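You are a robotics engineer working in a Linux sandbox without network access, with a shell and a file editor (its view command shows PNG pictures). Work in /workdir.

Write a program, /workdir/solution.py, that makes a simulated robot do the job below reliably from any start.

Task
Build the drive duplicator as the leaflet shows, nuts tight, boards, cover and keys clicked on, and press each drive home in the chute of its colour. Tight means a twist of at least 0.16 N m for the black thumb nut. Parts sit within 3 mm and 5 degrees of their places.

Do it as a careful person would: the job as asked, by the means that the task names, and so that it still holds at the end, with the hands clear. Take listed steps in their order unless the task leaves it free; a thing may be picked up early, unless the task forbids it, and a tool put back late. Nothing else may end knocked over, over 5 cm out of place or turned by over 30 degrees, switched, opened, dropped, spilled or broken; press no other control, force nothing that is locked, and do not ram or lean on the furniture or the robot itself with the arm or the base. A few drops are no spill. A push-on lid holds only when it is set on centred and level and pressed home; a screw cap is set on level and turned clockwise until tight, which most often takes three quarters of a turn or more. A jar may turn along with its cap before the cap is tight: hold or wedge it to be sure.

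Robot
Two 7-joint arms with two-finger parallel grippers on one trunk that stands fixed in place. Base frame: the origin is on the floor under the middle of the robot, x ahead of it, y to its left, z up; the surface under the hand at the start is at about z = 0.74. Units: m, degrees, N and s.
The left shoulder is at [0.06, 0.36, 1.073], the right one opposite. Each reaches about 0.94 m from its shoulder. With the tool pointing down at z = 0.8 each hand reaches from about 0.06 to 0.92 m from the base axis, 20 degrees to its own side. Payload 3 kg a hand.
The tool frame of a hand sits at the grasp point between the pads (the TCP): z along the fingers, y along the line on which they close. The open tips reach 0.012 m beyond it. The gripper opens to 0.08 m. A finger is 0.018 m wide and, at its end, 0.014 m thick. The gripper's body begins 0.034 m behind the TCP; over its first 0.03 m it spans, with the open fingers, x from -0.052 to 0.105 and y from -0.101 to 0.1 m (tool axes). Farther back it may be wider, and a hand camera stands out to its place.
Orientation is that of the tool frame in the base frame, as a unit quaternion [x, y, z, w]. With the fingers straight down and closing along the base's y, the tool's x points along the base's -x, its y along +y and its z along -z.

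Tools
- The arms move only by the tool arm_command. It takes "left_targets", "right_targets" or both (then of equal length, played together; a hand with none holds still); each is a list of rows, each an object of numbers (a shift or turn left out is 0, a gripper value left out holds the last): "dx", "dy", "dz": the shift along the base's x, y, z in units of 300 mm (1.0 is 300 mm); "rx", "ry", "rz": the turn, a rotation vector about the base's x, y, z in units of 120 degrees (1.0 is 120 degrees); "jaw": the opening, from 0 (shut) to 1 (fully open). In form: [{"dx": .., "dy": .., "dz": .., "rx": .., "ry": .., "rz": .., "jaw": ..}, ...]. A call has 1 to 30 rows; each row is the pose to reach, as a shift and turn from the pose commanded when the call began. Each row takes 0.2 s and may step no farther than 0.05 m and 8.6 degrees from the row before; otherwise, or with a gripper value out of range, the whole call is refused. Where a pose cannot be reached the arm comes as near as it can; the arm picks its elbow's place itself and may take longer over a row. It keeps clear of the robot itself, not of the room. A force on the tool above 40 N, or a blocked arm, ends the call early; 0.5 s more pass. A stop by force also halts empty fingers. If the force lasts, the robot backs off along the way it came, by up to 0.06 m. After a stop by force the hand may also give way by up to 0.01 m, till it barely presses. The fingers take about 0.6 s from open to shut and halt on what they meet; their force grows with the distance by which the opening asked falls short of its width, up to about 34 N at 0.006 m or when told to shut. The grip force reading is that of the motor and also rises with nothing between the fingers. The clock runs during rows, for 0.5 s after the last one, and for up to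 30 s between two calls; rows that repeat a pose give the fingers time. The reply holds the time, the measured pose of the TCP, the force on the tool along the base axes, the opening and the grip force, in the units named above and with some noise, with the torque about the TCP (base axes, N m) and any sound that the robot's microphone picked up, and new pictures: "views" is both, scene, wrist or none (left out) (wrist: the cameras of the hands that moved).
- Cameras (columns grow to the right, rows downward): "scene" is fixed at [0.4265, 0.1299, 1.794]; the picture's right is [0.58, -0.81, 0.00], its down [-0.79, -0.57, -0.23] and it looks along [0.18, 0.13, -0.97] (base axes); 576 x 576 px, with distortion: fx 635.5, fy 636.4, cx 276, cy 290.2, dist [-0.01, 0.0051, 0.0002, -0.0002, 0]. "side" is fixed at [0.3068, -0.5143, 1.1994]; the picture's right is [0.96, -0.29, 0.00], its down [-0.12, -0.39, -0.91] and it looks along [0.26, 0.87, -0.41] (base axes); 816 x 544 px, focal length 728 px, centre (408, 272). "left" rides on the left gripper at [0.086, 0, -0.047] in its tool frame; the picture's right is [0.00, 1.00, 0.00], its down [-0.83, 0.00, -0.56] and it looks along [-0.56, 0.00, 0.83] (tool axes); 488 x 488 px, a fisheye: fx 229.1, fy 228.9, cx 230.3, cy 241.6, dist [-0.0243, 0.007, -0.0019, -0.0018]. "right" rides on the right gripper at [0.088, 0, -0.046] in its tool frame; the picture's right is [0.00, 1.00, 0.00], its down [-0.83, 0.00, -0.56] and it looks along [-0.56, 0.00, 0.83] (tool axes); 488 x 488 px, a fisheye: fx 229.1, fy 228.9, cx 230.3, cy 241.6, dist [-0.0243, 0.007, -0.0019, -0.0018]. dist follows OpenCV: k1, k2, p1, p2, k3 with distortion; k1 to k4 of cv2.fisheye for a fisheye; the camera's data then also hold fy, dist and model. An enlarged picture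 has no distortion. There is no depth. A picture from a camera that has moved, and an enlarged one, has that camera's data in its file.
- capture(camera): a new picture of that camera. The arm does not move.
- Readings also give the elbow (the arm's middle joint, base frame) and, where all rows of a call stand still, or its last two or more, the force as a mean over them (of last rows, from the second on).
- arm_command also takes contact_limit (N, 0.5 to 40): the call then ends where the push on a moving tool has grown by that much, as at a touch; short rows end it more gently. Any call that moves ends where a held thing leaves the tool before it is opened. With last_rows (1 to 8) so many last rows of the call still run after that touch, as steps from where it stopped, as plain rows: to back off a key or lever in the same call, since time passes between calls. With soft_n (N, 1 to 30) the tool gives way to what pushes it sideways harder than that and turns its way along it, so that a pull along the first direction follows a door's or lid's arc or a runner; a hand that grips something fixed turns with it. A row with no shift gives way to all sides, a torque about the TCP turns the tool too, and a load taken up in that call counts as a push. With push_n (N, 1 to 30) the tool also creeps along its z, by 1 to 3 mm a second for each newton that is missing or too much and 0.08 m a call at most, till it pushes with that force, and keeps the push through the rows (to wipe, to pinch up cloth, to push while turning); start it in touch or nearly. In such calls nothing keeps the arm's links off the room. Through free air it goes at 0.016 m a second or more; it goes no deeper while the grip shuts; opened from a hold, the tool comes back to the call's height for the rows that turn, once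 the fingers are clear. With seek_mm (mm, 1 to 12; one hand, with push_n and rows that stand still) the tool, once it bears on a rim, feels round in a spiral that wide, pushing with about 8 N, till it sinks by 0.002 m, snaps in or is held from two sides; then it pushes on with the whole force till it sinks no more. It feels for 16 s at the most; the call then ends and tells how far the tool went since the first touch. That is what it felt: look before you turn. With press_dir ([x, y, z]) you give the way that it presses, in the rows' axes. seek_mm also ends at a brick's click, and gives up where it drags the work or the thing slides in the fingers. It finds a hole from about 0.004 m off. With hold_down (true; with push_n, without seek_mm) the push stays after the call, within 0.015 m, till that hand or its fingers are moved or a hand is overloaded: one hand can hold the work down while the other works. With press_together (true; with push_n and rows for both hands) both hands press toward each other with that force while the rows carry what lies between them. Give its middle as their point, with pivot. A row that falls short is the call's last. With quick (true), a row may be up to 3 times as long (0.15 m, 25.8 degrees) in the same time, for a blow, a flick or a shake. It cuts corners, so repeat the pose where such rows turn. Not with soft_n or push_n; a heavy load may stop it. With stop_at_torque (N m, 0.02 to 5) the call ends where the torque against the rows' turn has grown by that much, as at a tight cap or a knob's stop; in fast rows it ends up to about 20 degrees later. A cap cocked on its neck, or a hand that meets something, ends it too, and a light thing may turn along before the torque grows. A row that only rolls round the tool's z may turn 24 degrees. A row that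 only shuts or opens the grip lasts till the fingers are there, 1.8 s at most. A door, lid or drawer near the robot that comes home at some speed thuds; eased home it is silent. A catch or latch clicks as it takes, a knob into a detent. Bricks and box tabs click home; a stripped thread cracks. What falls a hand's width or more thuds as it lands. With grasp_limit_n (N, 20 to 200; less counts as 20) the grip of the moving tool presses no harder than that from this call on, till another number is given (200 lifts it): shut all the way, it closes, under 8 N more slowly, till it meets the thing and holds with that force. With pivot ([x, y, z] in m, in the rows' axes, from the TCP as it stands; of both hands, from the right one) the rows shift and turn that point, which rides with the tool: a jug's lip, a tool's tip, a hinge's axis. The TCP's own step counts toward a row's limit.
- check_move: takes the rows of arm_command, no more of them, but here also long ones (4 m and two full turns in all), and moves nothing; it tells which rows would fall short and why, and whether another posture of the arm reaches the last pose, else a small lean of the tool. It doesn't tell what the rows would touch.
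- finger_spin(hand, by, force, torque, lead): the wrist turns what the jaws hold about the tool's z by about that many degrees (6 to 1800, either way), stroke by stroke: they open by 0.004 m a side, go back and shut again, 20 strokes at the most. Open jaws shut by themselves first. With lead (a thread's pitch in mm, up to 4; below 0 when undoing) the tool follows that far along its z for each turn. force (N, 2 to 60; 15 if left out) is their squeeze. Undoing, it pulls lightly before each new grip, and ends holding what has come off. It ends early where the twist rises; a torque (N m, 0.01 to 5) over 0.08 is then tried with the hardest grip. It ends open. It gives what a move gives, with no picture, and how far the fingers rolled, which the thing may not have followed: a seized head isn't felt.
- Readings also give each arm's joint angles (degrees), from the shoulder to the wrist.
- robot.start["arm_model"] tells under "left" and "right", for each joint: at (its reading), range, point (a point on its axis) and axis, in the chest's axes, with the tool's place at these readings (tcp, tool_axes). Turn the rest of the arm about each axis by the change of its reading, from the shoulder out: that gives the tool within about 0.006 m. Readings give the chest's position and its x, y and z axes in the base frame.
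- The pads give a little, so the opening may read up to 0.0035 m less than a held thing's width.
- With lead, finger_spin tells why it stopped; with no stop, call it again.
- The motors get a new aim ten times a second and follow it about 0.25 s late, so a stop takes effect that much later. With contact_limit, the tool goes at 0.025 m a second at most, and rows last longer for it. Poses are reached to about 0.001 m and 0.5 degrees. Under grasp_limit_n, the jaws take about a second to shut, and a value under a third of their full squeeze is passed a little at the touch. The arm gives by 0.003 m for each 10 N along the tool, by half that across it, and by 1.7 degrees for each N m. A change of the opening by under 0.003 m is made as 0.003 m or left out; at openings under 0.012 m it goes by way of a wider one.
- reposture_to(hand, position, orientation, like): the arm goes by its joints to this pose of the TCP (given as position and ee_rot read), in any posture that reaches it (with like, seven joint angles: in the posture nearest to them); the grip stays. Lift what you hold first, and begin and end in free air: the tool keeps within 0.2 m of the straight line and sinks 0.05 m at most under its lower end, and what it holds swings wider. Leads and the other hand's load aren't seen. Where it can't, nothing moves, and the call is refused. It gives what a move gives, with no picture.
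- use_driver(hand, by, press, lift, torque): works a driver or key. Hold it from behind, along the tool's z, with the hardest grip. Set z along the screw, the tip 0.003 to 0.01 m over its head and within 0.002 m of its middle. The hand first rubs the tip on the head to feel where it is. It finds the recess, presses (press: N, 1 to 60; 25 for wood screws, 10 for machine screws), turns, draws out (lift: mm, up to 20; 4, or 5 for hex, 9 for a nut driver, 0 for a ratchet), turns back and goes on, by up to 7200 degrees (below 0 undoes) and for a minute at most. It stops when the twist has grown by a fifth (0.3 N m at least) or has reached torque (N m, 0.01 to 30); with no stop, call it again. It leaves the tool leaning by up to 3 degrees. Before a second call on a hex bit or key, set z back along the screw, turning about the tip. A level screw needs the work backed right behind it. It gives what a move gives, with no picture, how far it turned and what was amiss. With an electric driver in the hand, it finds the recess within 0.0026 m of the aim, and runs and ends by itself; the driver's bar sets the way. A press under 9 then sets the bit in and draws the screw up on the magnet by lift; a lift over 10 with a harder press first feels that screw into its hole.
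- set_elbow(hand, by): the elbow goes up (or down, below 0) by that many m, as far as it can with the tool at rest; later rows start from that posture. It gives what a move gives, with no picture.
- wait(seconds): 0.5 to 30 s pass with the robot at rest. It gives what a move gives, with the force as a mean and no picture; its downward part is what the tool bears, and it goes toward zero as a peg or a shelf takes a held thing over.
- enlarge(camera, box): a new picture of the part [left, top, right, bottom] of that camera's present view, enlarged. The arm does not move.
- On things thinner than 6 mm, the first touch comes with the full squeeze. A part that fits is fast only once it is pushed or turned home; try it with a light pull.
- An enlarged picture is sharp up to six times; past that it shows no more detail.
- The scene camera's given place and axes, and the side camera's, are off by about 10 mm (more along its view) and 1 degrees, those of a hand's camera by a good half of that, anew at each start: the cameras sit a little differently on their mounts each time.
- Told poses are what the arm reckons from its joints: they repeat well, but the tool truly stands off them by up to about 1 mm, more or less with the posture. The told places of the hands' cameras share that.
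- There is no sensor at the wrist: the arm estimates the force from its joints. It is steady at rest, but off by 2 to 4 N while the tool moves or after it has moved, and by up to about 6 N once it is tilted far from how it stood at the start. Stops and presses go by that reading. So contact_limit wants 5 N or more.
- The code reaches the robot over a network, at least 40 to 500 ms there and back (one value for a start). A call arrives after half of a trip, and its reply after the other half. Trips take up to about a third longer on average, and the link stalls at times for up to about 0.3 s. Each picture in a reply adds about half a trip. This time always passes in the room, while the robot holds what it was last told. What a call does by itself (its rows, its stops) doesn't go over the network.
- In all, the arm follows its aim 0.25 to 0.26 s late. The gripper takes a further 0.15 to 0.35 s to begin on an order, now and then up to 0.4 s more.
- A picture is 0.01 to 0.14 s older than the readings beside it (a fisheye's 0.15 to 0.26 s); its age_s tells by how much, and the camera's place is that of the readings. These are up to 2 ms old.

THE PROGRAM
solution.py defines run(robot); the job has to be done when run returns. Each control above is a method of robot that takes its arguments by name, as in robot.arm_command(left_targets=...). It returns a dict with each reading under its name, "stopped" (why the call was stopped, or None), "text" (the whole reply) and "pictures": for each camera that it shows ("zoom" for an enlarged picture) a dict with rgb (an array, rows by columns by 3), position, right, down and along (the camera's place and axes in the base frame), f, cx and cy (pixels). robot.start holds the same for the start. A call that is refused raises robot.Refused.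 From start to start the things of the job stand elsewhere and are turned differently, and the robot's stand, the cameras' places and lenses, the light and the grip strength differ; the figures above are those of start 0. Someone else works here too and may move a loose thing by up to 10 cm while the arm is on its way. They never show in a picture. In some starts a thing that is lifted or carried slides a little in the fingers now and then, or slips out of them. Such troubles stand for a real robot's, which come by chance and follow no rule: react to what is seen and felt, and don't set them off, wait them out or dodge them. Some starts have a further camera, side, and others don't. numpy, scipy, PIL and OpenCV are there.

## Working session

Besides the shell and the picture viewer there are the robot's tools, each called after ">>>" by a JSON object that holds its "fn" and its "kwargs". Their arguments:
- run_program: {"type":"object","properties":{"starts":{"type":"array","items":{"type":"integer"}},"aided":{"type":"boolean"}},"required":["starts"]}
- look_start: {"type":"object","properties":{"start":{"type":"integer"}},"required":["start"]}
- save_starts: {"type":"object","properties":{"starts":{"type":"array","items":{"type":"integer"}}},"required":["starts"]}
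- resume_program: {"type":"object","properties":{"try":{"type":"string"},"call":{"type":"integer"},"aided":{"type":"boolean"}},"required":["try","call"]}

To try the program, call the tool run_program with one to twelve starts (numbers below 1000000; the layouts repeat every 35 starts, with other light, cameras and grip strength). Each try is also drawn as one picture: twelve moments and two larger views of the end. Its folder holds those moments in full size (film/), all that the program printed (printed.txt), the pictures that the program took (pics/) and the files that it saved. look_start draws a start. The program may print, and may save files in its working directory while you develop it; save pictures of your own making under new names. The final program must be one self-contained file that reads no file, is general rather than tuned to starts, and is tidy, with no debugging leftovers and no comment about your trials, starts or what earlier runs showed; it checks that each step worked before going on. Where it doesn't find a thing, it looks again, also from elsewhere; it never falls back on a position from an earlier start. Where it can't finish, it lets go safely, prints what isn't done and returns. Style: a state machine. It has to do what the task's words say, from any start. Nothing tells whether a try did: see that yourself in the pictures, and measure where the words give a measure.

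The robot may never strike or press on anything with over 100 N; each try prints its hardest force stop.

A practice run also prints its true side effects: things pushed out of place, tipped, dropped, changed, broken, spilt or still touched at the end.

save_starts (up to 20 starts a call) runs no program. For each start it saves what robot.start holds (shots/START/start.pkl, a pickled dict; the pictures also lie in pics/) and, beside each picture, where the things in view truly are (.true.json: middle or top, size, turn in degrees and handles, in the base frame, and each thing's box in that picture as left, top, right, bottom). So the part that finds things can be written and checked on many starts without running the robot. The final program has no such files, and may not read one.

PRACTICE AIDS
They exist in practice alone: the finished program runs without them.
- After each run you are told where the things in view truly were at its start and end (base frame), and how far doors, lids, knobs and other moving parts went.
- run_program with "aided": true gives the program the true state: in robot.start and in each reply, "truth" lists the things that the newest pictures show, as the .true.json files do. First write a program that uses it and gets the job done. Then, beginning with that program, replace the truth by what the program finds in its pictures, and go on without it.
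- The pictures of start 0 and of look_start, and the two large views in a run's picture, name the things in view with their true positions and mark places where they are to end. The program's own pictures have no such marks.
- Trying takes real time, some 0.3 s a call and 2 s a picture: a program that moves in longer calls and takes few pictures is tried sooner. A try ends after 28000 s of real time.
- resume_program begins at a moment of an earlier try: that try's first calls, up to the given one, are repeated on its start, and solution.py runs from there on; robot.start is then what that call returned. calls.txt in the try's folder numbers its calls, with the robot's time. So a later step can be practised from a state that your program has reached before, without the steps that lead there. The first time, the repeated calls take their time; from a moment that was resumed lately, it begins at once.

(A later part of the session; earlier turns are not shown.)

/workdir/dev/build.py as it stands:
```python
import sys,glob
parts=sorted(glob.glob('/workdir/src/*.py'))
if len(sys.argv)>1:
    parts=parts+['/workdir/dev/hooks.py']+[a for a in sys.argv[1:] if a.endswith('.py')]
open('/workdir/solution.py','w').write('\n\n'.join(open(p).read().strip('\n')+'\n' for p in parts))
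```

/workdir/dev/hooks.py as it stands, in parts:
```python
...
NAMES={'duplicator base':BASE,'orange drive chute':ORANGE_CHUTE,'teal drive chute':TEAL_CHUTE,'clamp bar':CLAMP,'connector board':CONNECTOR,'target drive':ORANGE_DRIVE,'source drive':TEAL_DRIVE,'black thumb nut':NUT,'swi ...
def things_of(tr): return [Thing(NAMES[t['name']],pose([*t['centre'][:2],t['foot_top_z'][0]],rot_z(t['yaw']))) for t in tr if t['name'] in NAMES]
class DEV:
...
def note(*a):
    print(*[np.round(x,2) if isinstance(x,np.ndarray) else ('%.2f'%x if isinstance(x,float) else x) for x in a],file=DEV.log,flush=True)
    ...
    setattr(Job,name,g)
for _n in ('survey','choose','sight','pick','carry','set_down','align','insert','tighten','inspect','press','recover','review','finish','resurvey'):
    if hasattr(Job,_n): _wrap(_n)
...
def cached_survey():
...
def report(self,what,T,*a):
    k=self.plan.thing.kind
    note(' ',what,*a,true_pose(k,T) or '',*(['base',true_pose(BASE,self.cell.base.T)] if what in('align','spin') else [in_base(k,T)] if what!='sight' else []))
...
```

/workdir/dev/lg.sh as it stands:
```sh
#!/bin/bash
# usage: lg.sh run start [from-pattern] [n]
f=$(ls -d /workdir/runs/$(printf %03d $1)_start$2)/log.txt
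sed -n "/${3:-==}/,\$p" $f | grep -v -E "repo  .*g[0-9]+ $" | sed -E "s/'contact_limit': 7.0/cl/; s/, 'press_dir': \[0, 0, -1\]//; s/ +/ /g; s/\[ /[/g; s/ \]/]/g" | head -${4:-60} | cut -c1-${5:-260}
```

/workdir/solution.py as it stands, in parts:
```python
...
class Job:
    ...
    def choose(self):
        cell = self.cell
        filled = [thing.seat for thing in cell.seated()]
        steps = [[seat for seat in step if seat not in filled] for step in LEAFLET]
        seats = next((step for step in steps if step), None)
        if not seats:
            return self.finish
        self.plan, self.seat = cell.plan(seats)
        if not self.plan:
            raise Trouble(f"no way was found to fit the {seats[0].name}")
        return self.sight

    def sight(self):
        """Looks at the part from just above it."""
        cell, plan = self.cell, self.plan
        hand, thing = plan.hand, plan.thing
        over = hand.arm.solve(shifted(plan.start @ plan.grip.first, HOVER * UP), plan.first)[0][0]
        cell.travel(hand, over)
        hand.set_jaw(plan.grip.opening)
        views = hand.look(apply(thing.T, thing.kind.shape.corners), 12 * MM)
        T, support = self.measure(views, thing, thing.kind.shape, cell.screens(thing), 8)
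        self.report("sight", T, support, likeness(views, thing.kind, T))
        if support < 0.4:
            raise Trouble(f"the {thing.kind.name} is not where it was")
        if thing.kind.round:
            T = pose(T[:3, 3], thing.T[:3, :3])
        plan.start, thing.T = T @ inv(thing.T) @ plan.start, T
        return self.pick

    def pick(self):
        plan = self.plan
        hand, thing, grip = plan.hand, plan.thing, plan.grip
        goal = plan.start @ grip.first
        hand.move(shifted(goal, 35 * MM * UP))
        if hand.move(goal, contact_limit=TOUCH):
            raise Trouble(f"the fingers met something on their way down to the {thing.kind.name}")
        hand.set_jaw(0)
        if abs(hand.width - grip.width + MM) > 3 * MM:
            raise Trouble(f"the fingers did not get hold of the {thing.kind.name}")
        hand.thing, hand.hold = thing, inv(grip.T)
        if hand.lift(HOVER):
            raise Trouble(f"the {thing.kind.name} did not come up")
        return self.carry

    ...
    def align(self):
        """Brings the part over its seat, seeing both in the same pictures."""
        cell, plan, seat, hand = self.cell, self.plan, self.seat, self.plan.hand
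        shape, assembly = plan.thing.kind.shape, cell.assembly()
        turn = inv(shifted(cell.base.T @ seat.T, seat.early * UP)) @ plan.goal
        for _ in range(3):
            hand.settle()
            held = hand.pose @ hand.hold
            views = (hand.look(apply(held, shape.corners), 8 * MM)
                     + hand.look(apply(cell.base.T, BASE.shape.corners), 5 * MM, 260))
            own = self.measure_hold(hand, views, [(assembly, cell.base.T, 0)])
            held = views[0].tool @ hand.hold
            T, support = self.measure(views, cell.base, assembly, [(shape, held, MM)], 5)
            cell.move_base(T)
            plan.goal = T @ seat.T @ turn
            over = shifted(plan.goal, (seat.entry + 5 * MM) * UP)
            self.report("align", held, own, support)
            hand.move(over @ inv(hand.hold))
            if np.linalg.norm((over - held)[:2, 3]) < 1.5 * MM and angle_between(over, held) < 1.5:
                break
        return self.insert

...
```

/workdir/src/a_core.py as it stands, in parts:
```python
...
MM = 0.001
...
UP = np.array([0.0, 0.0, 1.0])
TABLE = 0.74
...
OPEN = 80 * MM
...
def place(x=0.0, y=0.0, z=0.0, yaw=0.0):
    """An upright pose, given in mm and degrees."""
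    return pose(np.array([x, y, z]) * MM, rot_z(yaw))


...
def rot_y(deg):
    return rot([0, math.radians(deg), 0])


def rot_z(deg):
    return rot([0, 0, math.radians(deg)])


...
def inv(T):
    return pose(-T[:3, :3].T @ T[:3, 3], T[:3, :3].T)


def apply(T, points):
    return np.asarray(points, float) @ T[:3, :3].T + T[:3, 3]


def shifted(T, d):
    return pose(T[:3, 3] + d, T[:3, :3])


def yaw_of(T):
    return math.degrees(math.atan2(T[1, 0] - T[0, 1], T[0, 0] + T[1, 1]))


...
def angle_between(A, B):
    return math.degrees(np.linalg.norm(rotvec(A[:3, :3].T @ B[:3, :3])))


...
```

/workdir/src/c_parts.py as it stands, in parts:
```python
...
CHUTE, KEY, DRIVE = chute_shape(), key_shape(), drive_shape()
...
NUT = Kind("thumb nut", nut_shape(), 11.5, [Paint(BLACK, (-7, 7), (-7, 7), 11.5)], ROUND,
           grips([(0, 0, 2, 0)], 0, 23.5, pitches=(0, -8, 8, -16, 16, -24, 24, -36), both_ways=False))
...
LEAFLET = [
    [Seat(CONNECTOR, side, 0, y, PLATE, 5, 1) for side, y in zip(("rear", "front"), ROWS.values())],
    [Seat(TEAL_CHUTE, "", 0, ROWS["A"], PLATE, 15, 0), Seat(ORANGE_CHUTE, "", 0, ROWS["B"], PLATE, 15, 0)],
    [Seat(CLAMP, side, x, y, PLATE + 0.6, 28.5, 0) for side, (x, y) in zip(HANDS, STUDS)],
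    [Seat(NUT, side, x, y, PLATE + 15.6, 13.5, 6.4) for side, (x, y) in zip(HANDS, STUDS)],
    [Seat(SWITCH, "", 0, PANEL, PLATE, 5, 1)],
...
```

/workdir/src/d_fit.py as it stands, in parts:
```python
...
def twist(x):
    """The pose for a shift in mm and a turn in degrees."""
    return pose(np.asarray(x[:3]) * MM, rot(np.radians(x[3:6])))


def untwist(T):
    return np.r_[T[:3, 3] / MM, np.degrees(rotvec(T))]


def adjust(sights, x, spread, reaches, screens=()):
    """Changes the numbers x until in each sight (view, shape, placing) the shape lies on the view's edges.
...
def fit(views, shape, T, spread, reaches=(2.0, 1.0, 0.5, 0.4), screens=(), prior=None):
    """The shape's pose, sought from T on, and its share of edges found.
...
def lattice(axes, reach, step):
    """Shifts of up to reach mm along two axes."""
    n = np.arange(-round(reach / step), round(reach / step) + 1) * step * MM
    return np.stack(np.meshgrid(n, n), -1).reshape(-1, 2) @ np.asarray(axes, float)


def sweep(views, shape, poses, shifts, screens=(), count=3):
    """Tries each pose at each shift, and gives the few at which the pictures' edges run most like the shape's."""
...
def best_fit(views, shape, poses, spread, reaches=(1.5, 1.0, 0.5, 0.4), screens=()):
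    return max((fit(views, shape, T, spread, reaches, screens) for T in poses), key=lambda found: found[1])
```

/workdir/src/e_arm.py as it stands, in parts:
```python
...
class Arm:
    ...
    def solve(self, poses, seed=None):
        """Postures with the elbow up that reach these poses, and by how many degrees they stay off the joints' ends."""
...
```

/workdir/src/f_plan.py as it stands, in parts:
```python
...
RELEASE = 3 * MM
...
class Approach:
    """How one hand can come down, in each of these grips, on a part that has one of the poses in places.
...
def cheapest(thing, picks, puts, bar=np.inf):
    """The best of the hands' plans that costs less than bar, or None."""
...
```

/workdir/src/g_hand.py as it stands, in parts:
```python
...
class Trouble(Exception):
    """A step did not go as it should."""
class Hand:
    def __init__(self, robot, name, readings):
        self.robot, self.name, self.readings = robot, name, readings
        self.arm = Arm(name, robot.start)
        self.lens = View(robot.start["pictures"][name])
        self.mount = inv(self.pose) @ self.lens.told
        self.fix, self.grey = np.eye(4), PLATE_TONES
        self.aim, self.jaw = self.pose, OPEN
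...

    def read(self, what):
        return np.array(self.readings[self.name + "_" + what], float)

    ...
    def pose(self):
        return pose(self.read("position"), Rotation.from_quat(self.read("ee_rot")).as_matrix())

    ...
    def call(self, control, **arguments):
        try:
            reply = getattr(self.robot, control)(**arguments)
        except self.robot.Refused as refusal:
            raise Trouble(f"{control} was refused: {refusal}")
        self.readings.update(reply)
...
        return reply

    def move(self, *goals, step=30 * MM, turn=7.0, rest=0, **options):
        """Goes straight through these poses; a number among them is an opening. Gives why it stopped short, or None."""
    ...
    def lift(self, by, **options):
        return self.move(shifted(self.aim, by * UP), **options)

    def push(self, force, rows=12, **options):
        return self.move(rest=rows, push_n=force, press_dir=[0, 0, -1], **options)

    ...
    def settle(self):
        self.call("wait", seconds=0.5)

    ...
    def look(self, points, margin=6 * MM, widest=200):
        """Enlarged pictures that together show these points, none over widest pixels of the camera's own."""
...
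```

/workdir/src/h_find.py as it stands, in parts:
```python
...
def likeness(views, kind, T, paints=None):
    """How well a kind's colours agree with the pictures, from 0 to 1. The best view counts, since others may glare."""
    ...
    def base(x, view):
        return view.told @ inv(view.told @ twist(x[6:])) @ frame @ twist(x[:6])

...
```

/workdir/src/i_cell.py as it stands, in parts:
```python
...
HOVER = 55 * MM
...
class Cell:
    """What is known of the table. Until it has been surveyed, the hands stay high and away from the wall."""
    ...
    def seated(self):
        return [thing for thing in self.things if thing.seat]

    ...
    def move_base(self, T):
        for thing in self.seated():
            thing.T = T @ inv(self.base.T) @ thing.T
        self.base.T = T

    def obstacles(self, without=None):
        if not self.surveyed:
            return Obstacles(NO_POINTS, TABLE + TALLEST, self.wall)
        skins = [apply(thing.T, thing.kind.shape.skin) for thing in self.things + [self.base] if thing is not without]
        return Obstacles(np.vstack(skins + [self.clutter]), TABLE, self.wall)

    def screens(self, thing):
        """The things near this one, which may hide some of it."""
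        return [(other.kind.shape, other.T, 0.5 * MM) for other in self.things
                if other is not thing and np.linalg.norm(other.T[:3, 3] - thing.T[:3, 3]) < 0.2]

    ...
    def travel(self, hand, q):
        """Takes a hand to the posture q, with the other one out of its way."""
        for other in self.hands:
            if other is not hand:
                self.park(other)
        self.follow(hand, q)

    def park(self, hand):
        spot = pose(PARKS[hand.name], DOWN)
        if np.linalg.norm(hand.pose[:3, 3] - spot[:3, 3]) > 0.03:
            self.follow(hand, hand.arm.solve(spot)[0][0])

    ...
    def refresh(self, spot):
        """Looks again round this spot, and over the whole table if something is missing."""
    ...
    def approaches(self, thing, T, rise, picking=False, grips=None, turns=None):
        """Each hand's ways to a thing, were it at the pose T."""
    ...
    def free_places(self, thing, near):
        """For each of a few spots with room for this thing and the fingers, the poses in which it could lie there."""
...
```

>>> {"fn": "run_program", "kwargs": {"starts": [0,1], "aided": true}}

```text
start 0: the program crashed; ended at 303 s after 245 calls; force stops 0; side effects: none; picture: runs/017_start0/film.png
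truly, at the start (base frame, m): duplicator base middle [0.637, 0.275, 0.759], turned -87.0 degrees; orange drive chute middle [0.751, 0.283, 0.766], turned -90.0 degrees; teal drive chute middle [0.825, 0.225, 0.766], turned -85.0 degrees; clamp bar middle [0.414, 0.524, 0.747], turned 52.0 degrees; clamp bar middle [0.467, 0.417, 0.747], turned 78.0 degrees; connector board middle [0.458, 0.033, 0.747], turned 11.0 degrees; target drive middle [0.674, 0.072, 0.817], turned -119.0 degrees; connector board middle [0.565, -0.017, 0.747], turned -179.0 degrees; source drive middle [0.719, 0.047, 0.817], turned -119.0 degrees; black thumb nut middle [0.832, 0.089, 0.746], turned -109.0 degrees; black thumb nut middle [0.453, 0.143, 0.746], turned 93.0 degrees; switch board middle [0.844, 0.598, 0.751], turned 48.0 degrees; display module middle [0.449, 0.277, 0.748], turned 18.0 degrees; switch cover middle [0.596, 0.556, 0.748], turned 84.0 degrees; white key cap middle [0.529, 0.225, 0.746], turned 67.0 degrees; red key cap middle [0.688, 0.42, 0.746], turned -158.0 degrees
truly, at the end (base frame, m): duplicator base middle [0.637, 0.275, 0.759], turned -87.0 degrees; orange drive chute middle [0.751, 0.283, 0.766], turned -90.0 degrees; teal drive chute middle [0.825, 0.225, 0.766], turned -85.0 degrees; clamp bar middle [0.414, 0.524, 0.747], turned 52.0 degrees; clamp bar middle [0.467, 0.417, 0.747], turned 78.0 degrees; connector board middle [0.458, 0.033, 0.747], turned 11.0 degrees; target drive middle [0.674, 0.072, 0.817], turned -119.0 degrees; connector board middle [0.565, -0.017, 0.747], turned -179.0 degrees; source drive middle [0.719, 0.047, 0.817], turned -119.0 degrees; black thumb nut middle [0.832, 0.089, 0.746], turned -109.0 degrees; black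 thumb nut middle [0.453, 0.143, 0.746], turned 93.0 degrees; switch board middle [0.59, 0.273, 0.761], turned -87.0 degrees; display module middle [0.588, 0.307, 0.767], turned 93.0 degrees; switch cover middle [0.582, 0.56, 0.748], turned 81.0 degrees; white key cap middle [0.529, 0.225, 0.746], turned 67.0 degrees; red key cap middle [0.688, 0.42, 0.746], turned -158.0 degrees
Traceback (most recent call last):
  File "solution.py", line 1897, in run
    _run(robot)
    ~~~~^^^^^^^
  File "solution.py", line 1808, in run
    Job(robot).run()
    ~~~~~~~~~~~~~~^^
  File "solution.py", line 1636, in run
    state = state()
  File "solution.py", line 1858, in g
    try: return f(self,*a)
                ~^^^^^^^^^
  File "solution.py", line 1703, in pick
    raise Trouble(f"the {thing.kind.name} did not come up")
<run_path>.Trouble: the cover did not come up

start 1: the program ran to its end; ended at 534 s after 421 calls; force stops 0; side effects: none; picture: runs/017_start1/film.png
truly, at the start (base frame, m): duplicator base middle [0.68, 0.134, 0.759], turned -92.0 degrees; orange drive chute middle [0.81, 0.105, 0.766], turned -92.0 degrees; teal drive chute middle [0.868, 0.083, 0.766], turned -89.0 degrees; clamp bar middle [0.775, 0.327, 0.747], turned 164.0 degrees; clamp bar middle [0.824, 0.479, 0.747], turned -25.0 degrees; connector board middle [0.518, -0.105, 0.747], turned 140.0 degrees; target drive middle [0.809, -0.122, 0.817], turned -73.0 degrees; connector board middle [0.524, 0.032, 0.747], turned -107.0 degrees; source drive middle [0.858, -0.107, 0.817], turned -73.0 degrees; black thumb nut middle [0.719, -0.058, 0.746], turned -22.0 degrees; black thumb nut middle [0.814, -0.241, 0.746], turned 39.0 degrees; switch board middle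 [0.535, 0.313, 0.751], turned -155.0 degrees; display module middle [0.64, 0.418, 0.748], turned -58.0 degrees; switch cover middle [0.527, 0.185, 0.748], turned -90.0 degrees; white key cap middle [0.821, 0.375, 0.746], turned 112.0 degrees; red key cap middle [0.704, 0.338, 0.746], turned -166.0 degrees
truly, at the end (base frame, m): duplicator base middle [0.68, 0.134, 0.759], turned -92.0 degrees; orange drive chute middle [0.685, 0.134, 0.776], turned -92.0 degrees; teal drive chute middle [0.729, 0.132, 0.776], turned -92.0 degrees; clamp bar middle [0.71, 0.221, 0.758], turned 88.0 degrees; clamp bar middle [0.703, 0.046, 0.758], turned 84.0 degrees; connector board middle [0.518, -0.105, 0.747], turned 140.0 degrees; target drive middle [0.809, -0.122, 0.817], turned -73.0 degrees; connector board middle [0.524, 0.032, 0.747], turned -107.0 degrees; source drive middle [0.858, -0.107, 0.817], turned -73.0 degrees; black thumb nut middle [0.704, 0.045, 0.777], turned 151.0 degrees; black thumb nut middle [0.71, 0.221, 0.778], turned -38.0 degrees; switch board middle [0.535, 0.313, 0.751], turned -155.0 degrees; display module middle [0.64, 0.418, 0.748], turned -58.0 degrees; switch cover middle [0.527, 0.185, 0.748], turned -90.0 degrees; white key cap middle [0.821, 0.375, 0.746], turned 112.0 degrees; red key cap middle [0.704, 0.338, 0.746], turned -166.0 degrees
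```

```bash
cd /workdir && dev/lg.sh 17 0 == 400 | grep -v -E "arm_ (\{cl\} )?\[.*g[0-9]+ $" | cut -c1-170 | head -50; dev/lg.sh 17 1 "== clamp" 900 400 | grep -v -E "arm_ .*g[0-9]+ $" | cut -c1-230 | sed -E 's/true-est.*//' | head -60
```

```text
== switch board -> switch board left cost 4.16 w 32.00 at [-55. 0. 16.] z [0.41 -0. -0.91] roll 0 call 161 pic 97 t 173
 sight 0.91 0.52 true-est [0.6 -0. 0.] y-0.6 foot0.0
 align 0.56 0.85 true-est [-0.8 -2.4 -9.3] y-1.2 foot14.0 base true-est [-0. -1.4 -0.2] y-0.4 foot0.0
 align 0.60 0.81 true-est [-1.4 -1.7 -7.4] y-1.1 foot13.0 base true-est [-0.1 -1.5 0.1] y-0.4 foot0.0
 align 0.83 0.83 true-est [-0.4 -0.9 -3.5] y0.2 foot14.0 base true-est [-0.1 -1.3 -0.1] y-0.4 foot0.0
 touch 5.26 true-est [0. -0.6 -0.4] y-0.5 foot15.0 inB [0.3 -51.1 15.] y0.0
 #201 238.0 l arm_ {'push_n': 10, 'seek_mm': 4} [586. 328.7 766.8] F [-0.3 0.1 3.4] w31.4 g34 the left tool went since the first touch: [0.0033, 0.0003, -0.0049]
 seek 0.36 true-est [0.6 -0.1 0.4] y0.2 foot11.0 inB [-0.5 -47. 11.] y1.0
 #202 241.2 l arm_ {'push_n': 28.0} [586.5 328.5 765.9] F [-7.3 -1.6 26.7] w31.4 g34 
 push -0.54 true-est [0.2 0.1 0.3] y-0.6 foot10.0 inB [-0.5 -47. 10.] y0.0
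 inspect 0.47 [-0.49 -0.04 0.8 0.09 -0.17 0.18] true-est [3.9 -0.8 -0.1] y0.4 foot11.0 inB [-0.5 -47. 11.] y1.0
== display -> display left cost 0.91 w 18.00 at [0. 0. 19.] z [0. 0. -1.] roll 0 call 207 pic 119 t 254
 sight 1.00 0.96 true-est [2. -0.6 0.4] y-0.6 foot0.0
 align 0.96 0.73 true-est [0.9 1. 0.2] y-0.6 foot33.0 base true-est [0.9 -0.1 -0.1] y-0.4 foot0.0
 align 0.96 0.65 true-est [0.5 0.9 0.5] y-0.3 foot30.0 base true-est [1.1 -0.3 -0.2] y-0.5 foot0.0
 touch 6.94 true-est [0.2 1.1 0.] y-0.3 foot25.0 inB [-34.7 -51.3 25.] y-180.0
 #233 282.0 l arm_ {'push_n': 10, 'seek_mm': 4} [587.7 305.7 779.3] F [-0.2 0. 1.7] w17.1 g34 the left tool went since the first touch: [0.0038, 0.0003, -0.0044]
 seek 2.44 true-est [0.2 1.2 -0.5] y-0.2 foot20.0 inB [-34.5 -47.3 20.] y-180.0
 #234 285.1 l arm_ {'push_n': 28.0} [587.7 305.3 776.6] F [-10.8 -0.7 29.] w17.1 g34 heard: snap, snap
 push -0.26 true-est [0.2 1.6 0.2] y-0.2 foot18.0 inB [-34.5 -47.3 18.] y-180.0
 inspect 0.55 [-0.51 -0.73 0.33 0.01 0.71 -0.19] true-est [5.8 0.6 -0.4] y-0.3 foot18.0 inB [-34.5 -47.3 18.] y-180.0
== cover -> cover left cost 0.75 w 39.00 at [0. 0. 16.] z [0. 0. -1.] roll 0 call 238 pic 131 t 295
 sight 0.94 0.68 true-est [-0.3 -0.9 -0.5] y-0.4 foot0.0
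!! TROUBLE in pick : the cover did not come up
== clamp bar -> clamp bar left left cost 2.52 w 64.00 at [0. 0. 18.] z [0. 0. -1.] roll 0 call 233 pic 130 t 249
 sight 0.99 0.95 
 align 0.78 0.74 
 touch 0.77 
 push 0.57 
 inspect 0.95 [1.08 -0.29 0.24 -0.77 -0.27 0.36] 
== clamp bar -> spot left cost 5.00 w 20.00 at [-0. -5. 20.] z [0. 0.41 -0.91] roll 0 call 253 pic 135 t 283
 sight 1.00 0.56 
== clamp bar -> clamp bar right right cost 2.54 w 64.00 at [0. 0. 18.] z [0. 0. -1.] roll 0 call 267 pic 136 t 302
 sight 0.97 0.70 
 align 0.88 0.85 
 align 0.89 0.83 
 touch 1.45 
 push 1.35 
 inspect 0.96 [1. -0.49 0.48 0.26 -0.24 0.16] 
== thumb nut -> thumb nut right right cost 1.62 w 23.50 at [0. 0. 14.] z [0. 0. -1.] roll 0 call 298 pic 144 t 347
 sight 0.87 0.77 
 align 0.80 0.84 
 touch 5.63 
 spin 5.53 -30.16 0.30 0.23 0.23 [(-70.0, 0.772), (39.0, 0.74)] 
 spin 2.73 -29.90 0.05 0.02 0.03 [(-130.0, 0.772), (39.0, 0.74)] 
 spin -1.67 -29.90 0.14 0.14 0.16 [(169.0, 0.771), (39.0, 0.74)] 
 spin -2.57 19.03 0.00 0.12 0.12 [(157.0, 0.771), (39.0, 0.74)] 
 spin 18.04 0.19 [(156.0, 0.771), (39.0, 0.74)] 
 spin 17.15 0.19 [(155.0, 0.771), (39.0, 0.74)] 
 spin 16.23 0.23 [(154.0, 0.771), (39.0, 0.74)] 
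 spin 15.27 0.16 [(153.0, 0.771), (39.0, 0.74)] 
 spin 13.96 0.05 [(152.0, 0.771), (39.0, 0.74)] 
 spin 13.07 0.07 [(151.0, 0.771), (39.0, 0.74)] 
 inspect 0.50 [0.85 0.01 -1.49 0.93 -0.95 -0.02] 
== thumb nut -> spot right cost 2.04 w 23.50 at [-2. 0. 15.] z [0.14 0. -0.99] roll 0 call 350 pic 149 t 459
 sight 0.94 0.72 
== thumb nut -> thumb nut left left cost 1.64 w 23.50 at [0. 0. 14.] z [0. 0. -1.] roll 0 call 367 pic 150 t 474
 sight 0.94 0.91 
 align 0.83 0.66 
 align 0.82 0.67 
 touch 6.26 
 spin 6.06 -30.08 -0.12 -0.16 -0.20 [(151.0, 0.771), (-20.0, 0.772)] 
 spin 3.06 16.33 -0.20 -0.09 -0.07 [(151.0, 0.771), (-32.0, 0.772)] 
 spin 15.25 -0.05 [(151.0, 0.771), (-33.0, 0.772)] 
 spin 14.36 0.01 [(151.0, 0.771), (-34.0, 0.772)] 
 spin 13.30 -0.12 [(151.0, 0.771), (-35.0, 0.772)] 
 spin 11.92 0.01 [(151.0, 0.771), (-37.0, 0.772)] 
 spin 11.03 -0.06 [(151.0, 0.771), (-38.0, 0.772)] 
 spin 9.97 -0.09 [(151.0, 0.771), (-38.0, 0.772)] 
 inspect 0.50 [-1.94 -0.53 2.89 -0.51 -0.52 -0.] 
```

```bash
cd /workdir && python3 - <<'EOF'
p='/workdir/src/g_hand.py'; s=open(p).read()
s=s.replace('''        self.sounds += re.findall(r"snap|click|crack", str(reply.get("heard", "")))\n''','''        self.clicks += len(re.findall(r"heard:.*(snap|click)", reply["text"]))\n''')
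s=s.replace("self.thing, self.hold, self.sounds = None, None, []","self.thing, self.grip, self.hold, self.clicks = None, None, None, 0")
open(p,'w').write(s)
EOF
cat > src/j_job.py <<'EOF'
# ---------------------------------------------------------------- the job, state by state

TOUCH = 7.0
PUSH = 28.0
ON_TABLE = (6, 6, 1.0, 0.2, 0.2, 6)
MOST_SETBACKS = 7


def measure(views, thing, shape, screens, reach):
    """The pose of a thing that stands on the table within reach mm of where it is thought to be, and its support."""
    yaws = [0] if thing.kind.round else np.arange(-(reach // 3), reach // 3 + 1) * 1.5
    poses = sweep(views, shape, [thing.T @ place(yaw=yaw) for yaw in yaws], lattice(np.eye(3)[:2], reach, 0.8),
                  screens, 2)
    return best_fit(views, shape, poses, (6, 6, 3, 2, 2, 6) if shape is DRIVE else ON_TABLE, screens=screens)


def measure_hold(hand, views, screens):
    """Finds how the part sits in the fingers: where it was gripped, unless the pictures show that it has slid."""
    shape, pads = hand.thing.kind.shape, views[0].tool @ place(z=7)
    own = place(z=-7) @ hand.hold
    sights = [(view, shape, lambda x, _: pads @ twist(x) @ own) for view in views]
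    found = []
    for tilts, shifts, spread in (((0, -2, 2), lattice([pads[:3, 0], pads[:3, 1]], 2, 0.5), (2, 1, 0.25, 1, 2, 2)),
                                  (range(-24, 25, 3), lattice([pads[:3, 0], UP], 7, 0.7), (2, 1, 5, 2, 10, 3))):
        for T in sweep(views, shape, [pads @ pose(R=rot_y(tilt)) @ own for tilt in tilts], shifts, screens, 2):
            x, support = adjust(sights, untwist(inv(pads) @ T @ inv(own)), spread, (1.5, 1, 0.5, 0.4), screens)
            found.append((support - 0.05 * (spread[2] > 1), support, x))
        _, support, x = max(found, key=lambda fitted: fitted[0])
        if support > 0.7 and abs(x[0]) < 1.5:
            break
    hand.hold = place(z=7) @ twist(x) @ own
    return support


class Job:
    """The state machine. Each state is a method that gives the next one."""

    def __init__(self, robot):
        self.cell = Cell(robot)
        self.plan, self.seat, self.hand, self.thing = None, None, None, None
        self.setbacks, self.trouble = 0, None

    def run(self):
        state = self.survey
        while state:
            try:
                state = state()
            except Trouble as trouble:
                self.setbacks, self.trouble = self.setbacks + 1, trouble
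                state = self.recover if self.setbacks <= MOST_SETBACKS else self.give_up

    def open_seats(self):
        filled = [thing.seat for thing in self.cell.seated()]
        return [step for step in ([seat for seat in step if seat not in filled] for step in LEAFLET) if step]

    def home(self):
        """The pose that the part has when it is right home."""
        seat = self.cell.base.T @ self.seat.T
        return min((seat @ place(yaw=turn) for turn in self.seat.kind.turns),
                   key=lambda T: angle_between(T, self.plan.goal))

    def height(self):
        """How far the part in the hand is above its home."""
        return (self.hand.pose @ self.hand.hold - self.home())[2, 3]

    def go_over(self, hand, T, q):
        self.cell.travel(hand, hand.arm.solve(T, q)[0][0])

    def release(self, gap):
        self.hand.move(self.hand.grip.width + gap, rest=1)
        self.hand.thing = None
        self.hand.lift(HOVER)

    def find_base(self, views, assembly, screens):
        for reach in (4, 15):
            T, support = measure(views, self.cell.base, assembly, screens, reach)
            if support > 0.55:
                self.cell.move_base(T)
                return support
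        raise Trouble("the base is not where it was")

    def look_at_base(self, assembly):
        near = apply(self.cell.base.T, assembly.point)
        return self.hand.look(near[np.linalg.norm((near - self.home()[:3, 3])[:, :2], axis=1) < 0.11], 5 * MM, 200)

    # ---- states

    def survey(self):
        self.cell.survey()
        return self.choose

    def choose(self):
        if not self.open_seats():
            return self.finish
        seats = self.open_seats()[0]
        self.plan, self.seat = self.cell.plan(seats)
        if not self.plan:
            self.thing = None
            raise Trouble(f"no way was found to fit the {seats[0].name}")
        self.hand, self.thing = self.plan.hand, self.plan.thing
        return self.sight

    def sight(self):
        """Looks at the part from just above it."""
        plan, hand, thing = self.plan, self.hand, self.thing
        self.go_over(hand, shifted(plan.start @ plan.grip.first, HOVER * UP), plan.first)
        hand.move(plan.grip.opening, rest=1)
        views = hand.look(apply(thing.T, thing.kind.shape.corners), 12 * MM)
        T, support = measure(views, thing, thing.kind.shape, self.cell.screens(thing), 8)
        self.report("sight", T, support, likeness(views, thing.kind, T))
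        if support < 0.5:
            raise Trouble(f"the {thing.kind.name} is not where it was")
        if thing.kind.round:
            T = pose(T[:3, 3], thing.T[:3, :3])
        plan.start, thing.T = T @ inv(thing.T) @ plan.start, T
        return self.pick

    def pick(self):
        hand, thing, grip = self.hand, self.thing, self.plan.grip
        goal = self.plan.start @ grip.first
        hand.move(shifted(goal, 45 * MM * UP))
        if hand.move(goal, contact_limit=TOUCH) and hand.pose[2, 3] > goal[2, 3] + 1.5 * MM:
            self.cell.mishaps.append(goal)
            raise Trouble(f"the fingers met something on their way down to the {thing.kind.name}")
        hand.move(0, rest=1)
        if not -4 * MM < hand.width - grip.width < (2 + 0.4 * abs(grip.roll)) * MM:
            self.cell.mishaps.append(goal)
            raise Trouble(f"the fingers did not get hold of the {thing.kind.name}")
        hand.thing, hand.grip, hand.hold = thing, grip, inv(grip.T)
        if hand.lift(HOVER):
            raise Trouble(f"the {thing.kind.name} did not come up")
        return self.carry

    def carry(self):
        plan = self.plan
        self.go_over(self.hand, shifted(plan.goal @ inv(self.hand.hold), plan.rise * UP), plan.last)
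        return self.align if self.seat else self.set_down

    def set_down(self):
        hand, goal = self.hand, self.plan.goal
        hand.settle()
        measure_hold(hand, hand.look(apply(hand.pose @ hand.hold, self.thing.kind.shape.corners), 10 * MM), [])
        hand.move(shifted(goal @ inv(hand.hold), 15 * MM * UP))
        hand.move(shifted(goal @ inv(hand.hold), -2 * MM * UP), contact_limit=TOUCH, step=4 * MM)
        self.thing.T, self.thing.relays = goal, self.thing.relays + 1
        self.release(10 * MM)
        return self.choose

    def align(self):
        """Brings the part over its seat, seeing both in the same pictures."""
        hand, shape, assembly = self.hand, self.thing.kind.shape, self.cell.assembly()
        for _ in range(4):
            hand.settle()
            views = hand.look(apply(hand.pose @ hand.hold, shape.corners), 10 * MM) + self.look_at_base(assembly)
            own = measure_hold(hand, views, [(assembly, self.cell.base.T, 0)])
            held = views[0].tool @ hand.hold
            if own < 0.4:
                raise Trouble(f"the {self.thing.kind.name} does not sit right in the fingers")
            support = self.find_base(views, assembly, [(shape, held, MM)])
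            over = shifted(self.home(), (self.seat.entry + 5 * MM) * UP)
            self.report("align", held, own, support, untwist(hand.hold @ hand.grip.T))
            hand.move(over @ inv(hand.hold))
            if np.linalg.norm((over - held)[:2, 3]) < 2 * MM and angle_between(over, held) < 2:
                break
        return self.insert

    def insert(self):
        """Lowers the part onto its pegs, and feels for them if it comes to bear too high."""
        hand, seat = self.hand, self.seat
        hand.clicks = 0
        hand.move(shifted(self.home() @ inv(hand.hold), (seat.rest - 2 * MM) * UP), contact_limit=TOUCH, step=4 * MM)
        hand.settle()
        self.report("touch", hand.pose @ hand.hold, self.height() / MM)
        if self.height() > seat.rest + 2.5 * MM:
            hand.push(10, 2, seek_mm=4)
            self.report("seek", hand.pose @ hand.hold, self.height() / MM)
        if self.height() > seat.rest + 2.5 * MM:
            self.cell.mishaps.append(self.home() @ hand.grip.T)
            raise Trouble(f"the {seat.name} did not go into its place")
        if seat.kind is NUT:
            return self.tighten
        if seat.kind.presses and seat.kind.shape is not DRIVE:
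            hand.push(PUSH)
            self.report("push", hand.pose @ hand.hold, self.height() / MM)
        self.release(RELEASE + MM)
        self.thing.T, self.thing.seat = self.home(), seat
        return self.press if seat.kind.presses and not hand.clicks else self.inspect

    def press(self):
        """Presses on the part's middle with the fingertips until it clicks."""
        thing = self.thing
        ways = self.cell.approaches(thing, shifted(thing.T, self.seat.rest * UP), 20 * MM, grips=thing.kind.presses)
        plan = cheapest(thing, ways, ways)
        if not plan:
            raise Trouble(f"no way was found to press the {self.seat.name} home")
        hand, goal = plan.hand, plan.goal @ plan.grip.T
        self.go_over(hand, shifted(goal, 20 * MM * UP), plan.last)
        self.hand, hand.clicks = hand, 0
        hand.move(plan.grip.width, rest=1)
        hand.move(shifted(goal, -4 * MM * UP), contact_limit=TOUCH)
        self.report("tips", thing.T, (hand.pose - goal)[2, 3] / MM)
        hand.push(PUSH, 20)
        self.report("press", thing.T, (hand.pose - goal)[2, 3] / MM)
        hand.lift(HOVER)
        hand.move(OPEN / 2)
        return self.inspect

    def tighten(self):
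        hand, seat = self.hand, self.seat
        middle = shifted(hand.pose, (3 * MM - self.height()) * UP + (hand.grip.T[2, 3] * 0))
        start, end = (pose(middle[:3, 3], rot_z(a) @ middle[:3, :3]) for a in (33, -33))
        hand.move(pose(hand.aim[:3, 3], end[:3, :3]), turn=10)
        hand.thing, base_yaw = None, None
        for stroke in range(44):
            hand.move(hand.grip.width + 5 * MM, start, 0, turn=20)
            before = hand.read("moment")[2]
            stopped = hand.move(end, turn=14)
            after = hand.read("moment")[2]
            DEV.seen = hand.call("enlarge", camera=hand.name, box=[130, 200, 330, 400])["truth"]
            b = [t["yaw"] for t in DEV.seen if "base" in t["name"]]
            note("  spin", stroke, before, after, hand.read("moment")[2], yaw_of(hand.pose @ inv(middle)), b,
                 [(t["yaw"], t["foot_top_z"][0]) for t in DEV.seen if ("nut" in t["name"] or "clamp" in t["name"]) and np.linalg.norm(np.subtract(t["centre"], middle[:3, 3])) < 0.03])
            base_yaw = b if base_yaw is None else base_yaw
            if stopped or b != base_yaw:
                break
        self.release(6 * MM)
        self.thing.T, self.thing.seat = self.home(), seat
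        return self.inspect

    def inspect(self):
        """Sees whether the part sits in its place."""
        cell, thing, hand = self.cell, self.thing, self.hand
        hand.settle()
        shape, rest = thing.kind.shape, cell.assembly(thing)
        views = hand.look(apply(thing.T, shape.corners), 12 * MM) + self.look_at_base(rest)
        self.find_base(views, rest, [(shape, thing.T, MM)])
        T, support = fit(views, shape, thing.T, (3, 3, 3, 2, 2, 3), screens=[(rest, cell.base.T, 0)])
        self.report("inspect", T, support, untwist(inv(thing.T) @ T))
        self.setbacks = 0
        return self.choose

    def recover(self):
        """Gets the hands clear, looks at the table anew, and puts down what is held."""
        cell = self.cell
        if not cell.surveyed:
            return self.survey
        for hand in cell.hands:
            hand.settle()
            hand.aim = hand.pose
            if hand.thing and hand.width < hand.grip.width - 2.5 * MM:
                hand.thing = None
            if hand.pose[2, 3] < TABLE + 0.25:
                if not hand.thing and hand.jaw < hand.width - MM:
                    hand.move(hand.width + 6 * MM, rest=1)
                hand.lift(HOVER)
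        cell.refresh((self.thing or cell.base).T[:2, 3] if self.hand is None else self.hand.pose[:2, 3])
        return self.put_aside if self.hand and self.hand.thing else self.choose

    def put_aside(self):
        hand, thing = self.hand, self.thing
        for places in self.cell.free_places(thing, hand.pose[:2, 3]):
            way = Approach(hand, [hand.grip], places, self.cell.obstacles(thing), 20 * MM, False, [])
            self.plan, self.seat = cheapest(thing, [way], [way]), None
            if self.plan:
                return self.carry
        raise Trouble(f"no room was found to put the {thing.kind.name} down")

    def give_up(self):
        print("Stopped:", self.trouble)
        print("Not done:", ", ".join(seat.name for step in self.open_seats() for seat in step))

    def finish(self):
        for hand in self.cell.hands:
            self.cell.park(hand)

    def report(self, *what):
        pass


def run(robot):
    Job(robot).run()
EOF
sed -i "s/'press','recover','review'/'press','recover','put_aside','give_up','review'/; s/k=self.plan.thing.kind/k=self.thing.kind/" dev/hooks.py
cat > dev/e10.py <<'EOF'
cached_survey()
EOF
python3 dev/build.py dev/e10.py
```

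```text
(no output)
```

>>> {"fn": "run_program", "kwargs": {"starts": [0,1], "aided": true}}

```text
start 0: the program ran to its end; ended at 504 s after 458 calls; force stops 0; side effects: none; picture: runs/018_start0/film.png
truly, at the start (base frame, m): duplicator base middle [0.637, 0.275, 0.759], turned -87.0 degrees; orange drive chute middle [0.751, 0.283, 0.766], turned -90.0 degrees; teal drive chute middle [0.825, 0.225, 0.766], turned -85.0 degrees; clamp bar middle [0.414, 0.524, 0.747], turned 52.0 degrees; clamp bar middle [0.467, 0.417, 0.747], turned 78.0 degrees; connector board middle [0.458, 0.033, 0.747], turned 11.0 degrees; target drive middle [0.674, 0.072, 0.817], turned -119.0 degrees; connector board middle [0.565, -0.017, 0.747], turned -179.0 degrees; source drive middle [0.719, 0.047, 0.817], turned -119.0 degrees; black thumb nut middle [0.832, 0.089, 0.746], turned -109.0 degrees; black thumb nut middle [0.453, 0.143, 0.746], turned 93.0 degrees; switch board middle [0.844, 0.598, 0.751], turned 48.0 degrees; display module middle [0.449, 0.277, 0.748], turned 18.0 degrees; switch cover middle [0.596, 0.556, 0.748], turned 84.0 degrees; white key cap middle [0.529, 0.225, 0.746], turned 67.0 degrees; red key cap middle [0.688, 0.42, 0.746], turned -158.0 degrees
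truly, at the end (base frame, m): duplicator base middle [0.637, 0.275, 0.759], turned -86.0 degrees; orange drive chute middle [0.642, 0.276, 0.776], turned -87.0 degrees; teal drive chute middle [0.686, 0.279, 0.776], turned -86.0 degrees; clamp bar middle [0.659, 0.365, 0.758], turned 95.0 degrees; clamp bar middle [0.67, 0.189, 0.758], turned -87.0 degrees; connector board middle [0.686, 0.278, 0.757], turned -86.0 degrees; target drive middle [0.674, 0.072, 0.817], turned -119.0 degrees; connector board middle [0.642, 0.276, 0.757], turned -86.0 degrees; source drive middle [0.719, 0.047, 0.817], turned -119.0 degrees; black thumb nut middle [0.832, 0.089, 0.746], turned -109.0 degrees; black thumb nut middle [0.669, 0.189, 0.777], turned 77.0 degrees; switch board middle [0.844, 0.598, 0.751], turned 48.0 degrees; display module middle [0.449, 0.277, 0.748], turned 18.0 degrees; switch cover middle [0.596, 0.556, 0.748], turned 84.0 degrees; white key cap middle [0.529, 0.225, 0.746], turned 67.0 degrees; red key cap middle [0.688, 0.42, 0.746], turned -158.0 degrees
Stopped: no way was found to fit the left thumb nut
Not done: left thumb nut, switch board, display, cover, white key, red key, yellow key, teal drive, orange drive

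start 1: the program ran to its end; ended at 1315 s after 853 calls; force stops 0; side effects: none; picture: runs/018_start1/film.png
truly, at the start (base frame, m): duplicator base middle [0.68, 0.134, 0.759], turned -92.0 degrees; orange drive chute middle [0.81, 0.105, 0.766], turned -92.0 degrees; teal drive chute middle [0.868, 0.083, 0.766], turned -89.0 degrees; clamp bar middle [0.775, 0.327, 0.747], turned 164.0 degrees; clamp bar middle [0.824, 0.479, 0.747], turned -25.0 degrees; connector board middle [0.518, -0.105, 0.747], turned 140.0 degrees; target drive middle [0.809, -0.122, 0.817], turned -73.0 degrees; connector board middle [0.524, 0.032, 0.747], turned -107.0 degrees; source drive middle [0.858, -0.107, 0.817], turned -73.0 degrees; black thumb nut middle [0.719, -0.058, 0.746], turned -22.0 degrees; black thumb nut middle [0.814, -0.241, 0.746], turned 39.0 degrees; switch board middle [0.535, 0.313, 0.751], turned -155.0 degrees; display module middle [0.64, 0.418, 0.748], turned -58.0 degrees; switch cover middle [0.527, 0.185, 0.748], turned -90.0 degrees; white key cap middle [0.821, 0.375, 0.746], turned 112.0 degrees; red key cap middle [0.704, 0.338, 0.746], turned -166.0 degrees
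truly, at the end (base frame, m): duplicator base middle [0.681, 0.135, 0.759], turned -92.0 degrees; orange drive chute middle [0.686, 0.135, 0.776], turned -93.0 degrees; teal drive chute middle [0.73, 0.132, 0.776], turned -93.0 degrees; clamp bar middle [0.704, 0.046, 0.758], turned -96.0 degrees; clamp bar middle [0.712, 0.221, 0.758], turned -96.0 degrees; connector board middle [0.685, 0.134, 0.757], turned -92.0 degrees; target drive middle [0.809, -0.122, 0.817], turned -73.0 degrees; connector board middle [0.729, 0.133, 0.757], turned -93.0 degrees; source drive middle [0.858, -0.107, 0.817], turned -73.0 degrees; black thumb nut middle [0.704, 0.046, 0.772], turned -109.0 degrees; black thumb nut middle [0.711, 0.221, 0.772], turned 131.0 degrees; switch board middle [0.634, 0.137, 0.761], turned -93.0 degrees; display module middle [0.635, 0.171, 0.767], turned -93.0 degrees; switch cover middle [0.527, 0.185, 0.748], turned -90.0 degrees; white key cap middle [0.821, 0.375, 0.746], turned 112.0 degrees; red key cap middle [0.704, 0.338, 0.746], turned -166.0 degrees
Stopped: no way was found to fit the cover
Not done: cover, white key, red key, yellow key, teal drive, orange drive
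```

```bash
cd /workdir && dev/lg.sh 18 0 == 2000 400| grep -v -E "arm_ .*g[0-9]+ $|^ (sight|align)" | sed -E 's/true-est.*inB/inB/; s/ (left|right) cost/ \1/; s/ z \[.*roll/ roll/; s/^ (#[0-9]+) .*F \[/ \1 F [/' | cut -c1-150 | awk '!/spin/ || ($2%8==0) || ($2>30)' | head -120
```

```text
== connector board -> rear connector board left 1.25 w 26.00 at [0. 0. 14.] roll 0 call 0 pic 0 t 1
 touch 1.16 inB [-0.4 49.1 11.] y0.0
 #24 F [-10.2 2.1 27.2] w25.3 g34 heard: snap
 push 0.06 inB [-0.4 49.1 10.] y0.0
 inspect 0.79 [0.07 -0.11 -0.18 -0.51 0.1 -0.05] inB [-0.4 49.1 10.] y0.0
== connector board -> spot left 14.35 w 26.00 at [25. 0. 16.] roll 0 call 32 pic 11 t 34
== connector board -> front connector board left 1.52 w 26.00 at [0. 0. 14.] roll 0 call 52 pic 14 t 57
 touch 1.17 inB [-0.8 4. 11.] y0.0
 #72 F [-10.7 3.1 27.3] w25.3 g34 heard: snap
 push -0.12 inB [0.3 5. 10.] y0.0
 inspect 0.87 [-0.12 0.01 0.01 -0.18 0.13 -0.1] inB [0.3 5. 10.] y0.0
== orange chute -> orange chute left 0.29 w 35.00 at [0. 0. 48.] roll 0 call 80 pic 25 t 90
 touch -0.15 inB [0.3 5. 10.] y1.0
 inspect 0.90 [-0.07 -0. -0.08 -0.04 -0.14 0.26] inB [-0.7 5. 10.] y1.0
== teal chute -> teal chute left 2.32 w 4.00 at [-53. 0. 48.] roll 0 call 112 pic 41 t 124
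!! TROUBLE in sight : the teal chute is not where it was
== teal chute -> teal chute left 0.78 w 4.00 at [0. 16. 50.] roll 0 call 145 pic 63 t 155
 touch 0.14 inB [-0.4 49.1 10.] y0.0
 inspect 0.91 [-0.25 0.17 0.38 0.1 0.08 -0.33] inB [-0.4 49.1 10.] y0.0
== clamp bar -> right clamp bar left 2.32 w 64.00 at [0. 0. 19.] roll 0 call 171 pic 75 t 187
 touch 0.06 inB [87.6 27.5 11.] y0.0
 inspect 0.94 [0.2 0.66 0.04 1.08 -0.24 0.21] inB [87.6 27.5 11.] y0.0
== clamp bar -> left clamp bar left 2.40 w 64.00 at [-2. 0. 20.] roll 0 call 200 pic 86 t 225
 touch -0.28 inB [-88.7 26.7 11.] y-178.0
 inspect 0.96 [-0.12 0.3 0.24 -0.17 -0.05 1.32] inB [-88.7 26.7 11.] y-178.0
== thumb nut -> right thumb nut left 0.40 w 23.50 at [0. 0. 14.] roll 0 call 224 pic 93 t 256
 touch 6.10 inB [87.6 27.5 32.] y168.0
 spin 0 -0.10 -0.03 -0.03 -32.98 [-87.0] [(-87.0, 0.751), (-18.0, 0.772)]
 inspect 0.39 [0.06 0.08 -0.19 -0.46 -0.04 -0.01] inB [88. 25.9 31.] y163.0
!! TROUBLE in choose : no way was found to fit the left thumb nut
!! TROUBLE in choose : no way was found to fit the left thumb nut
!! TROUBLE in choose : no way was found to fit the left thumb nut
!! TROUBLE in choose : no way was found to fit the left thumb nut
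!! TROUBLE in choose : no way was found to fit the left thumb nut
!! TROUBLE in choose : no way was found to fit the left thumb nut
!! TROUBLE in choose : no way was found to fit the left thumb nut
!! TROUBLE in choose : no way was found to fit the left thumb nut
```

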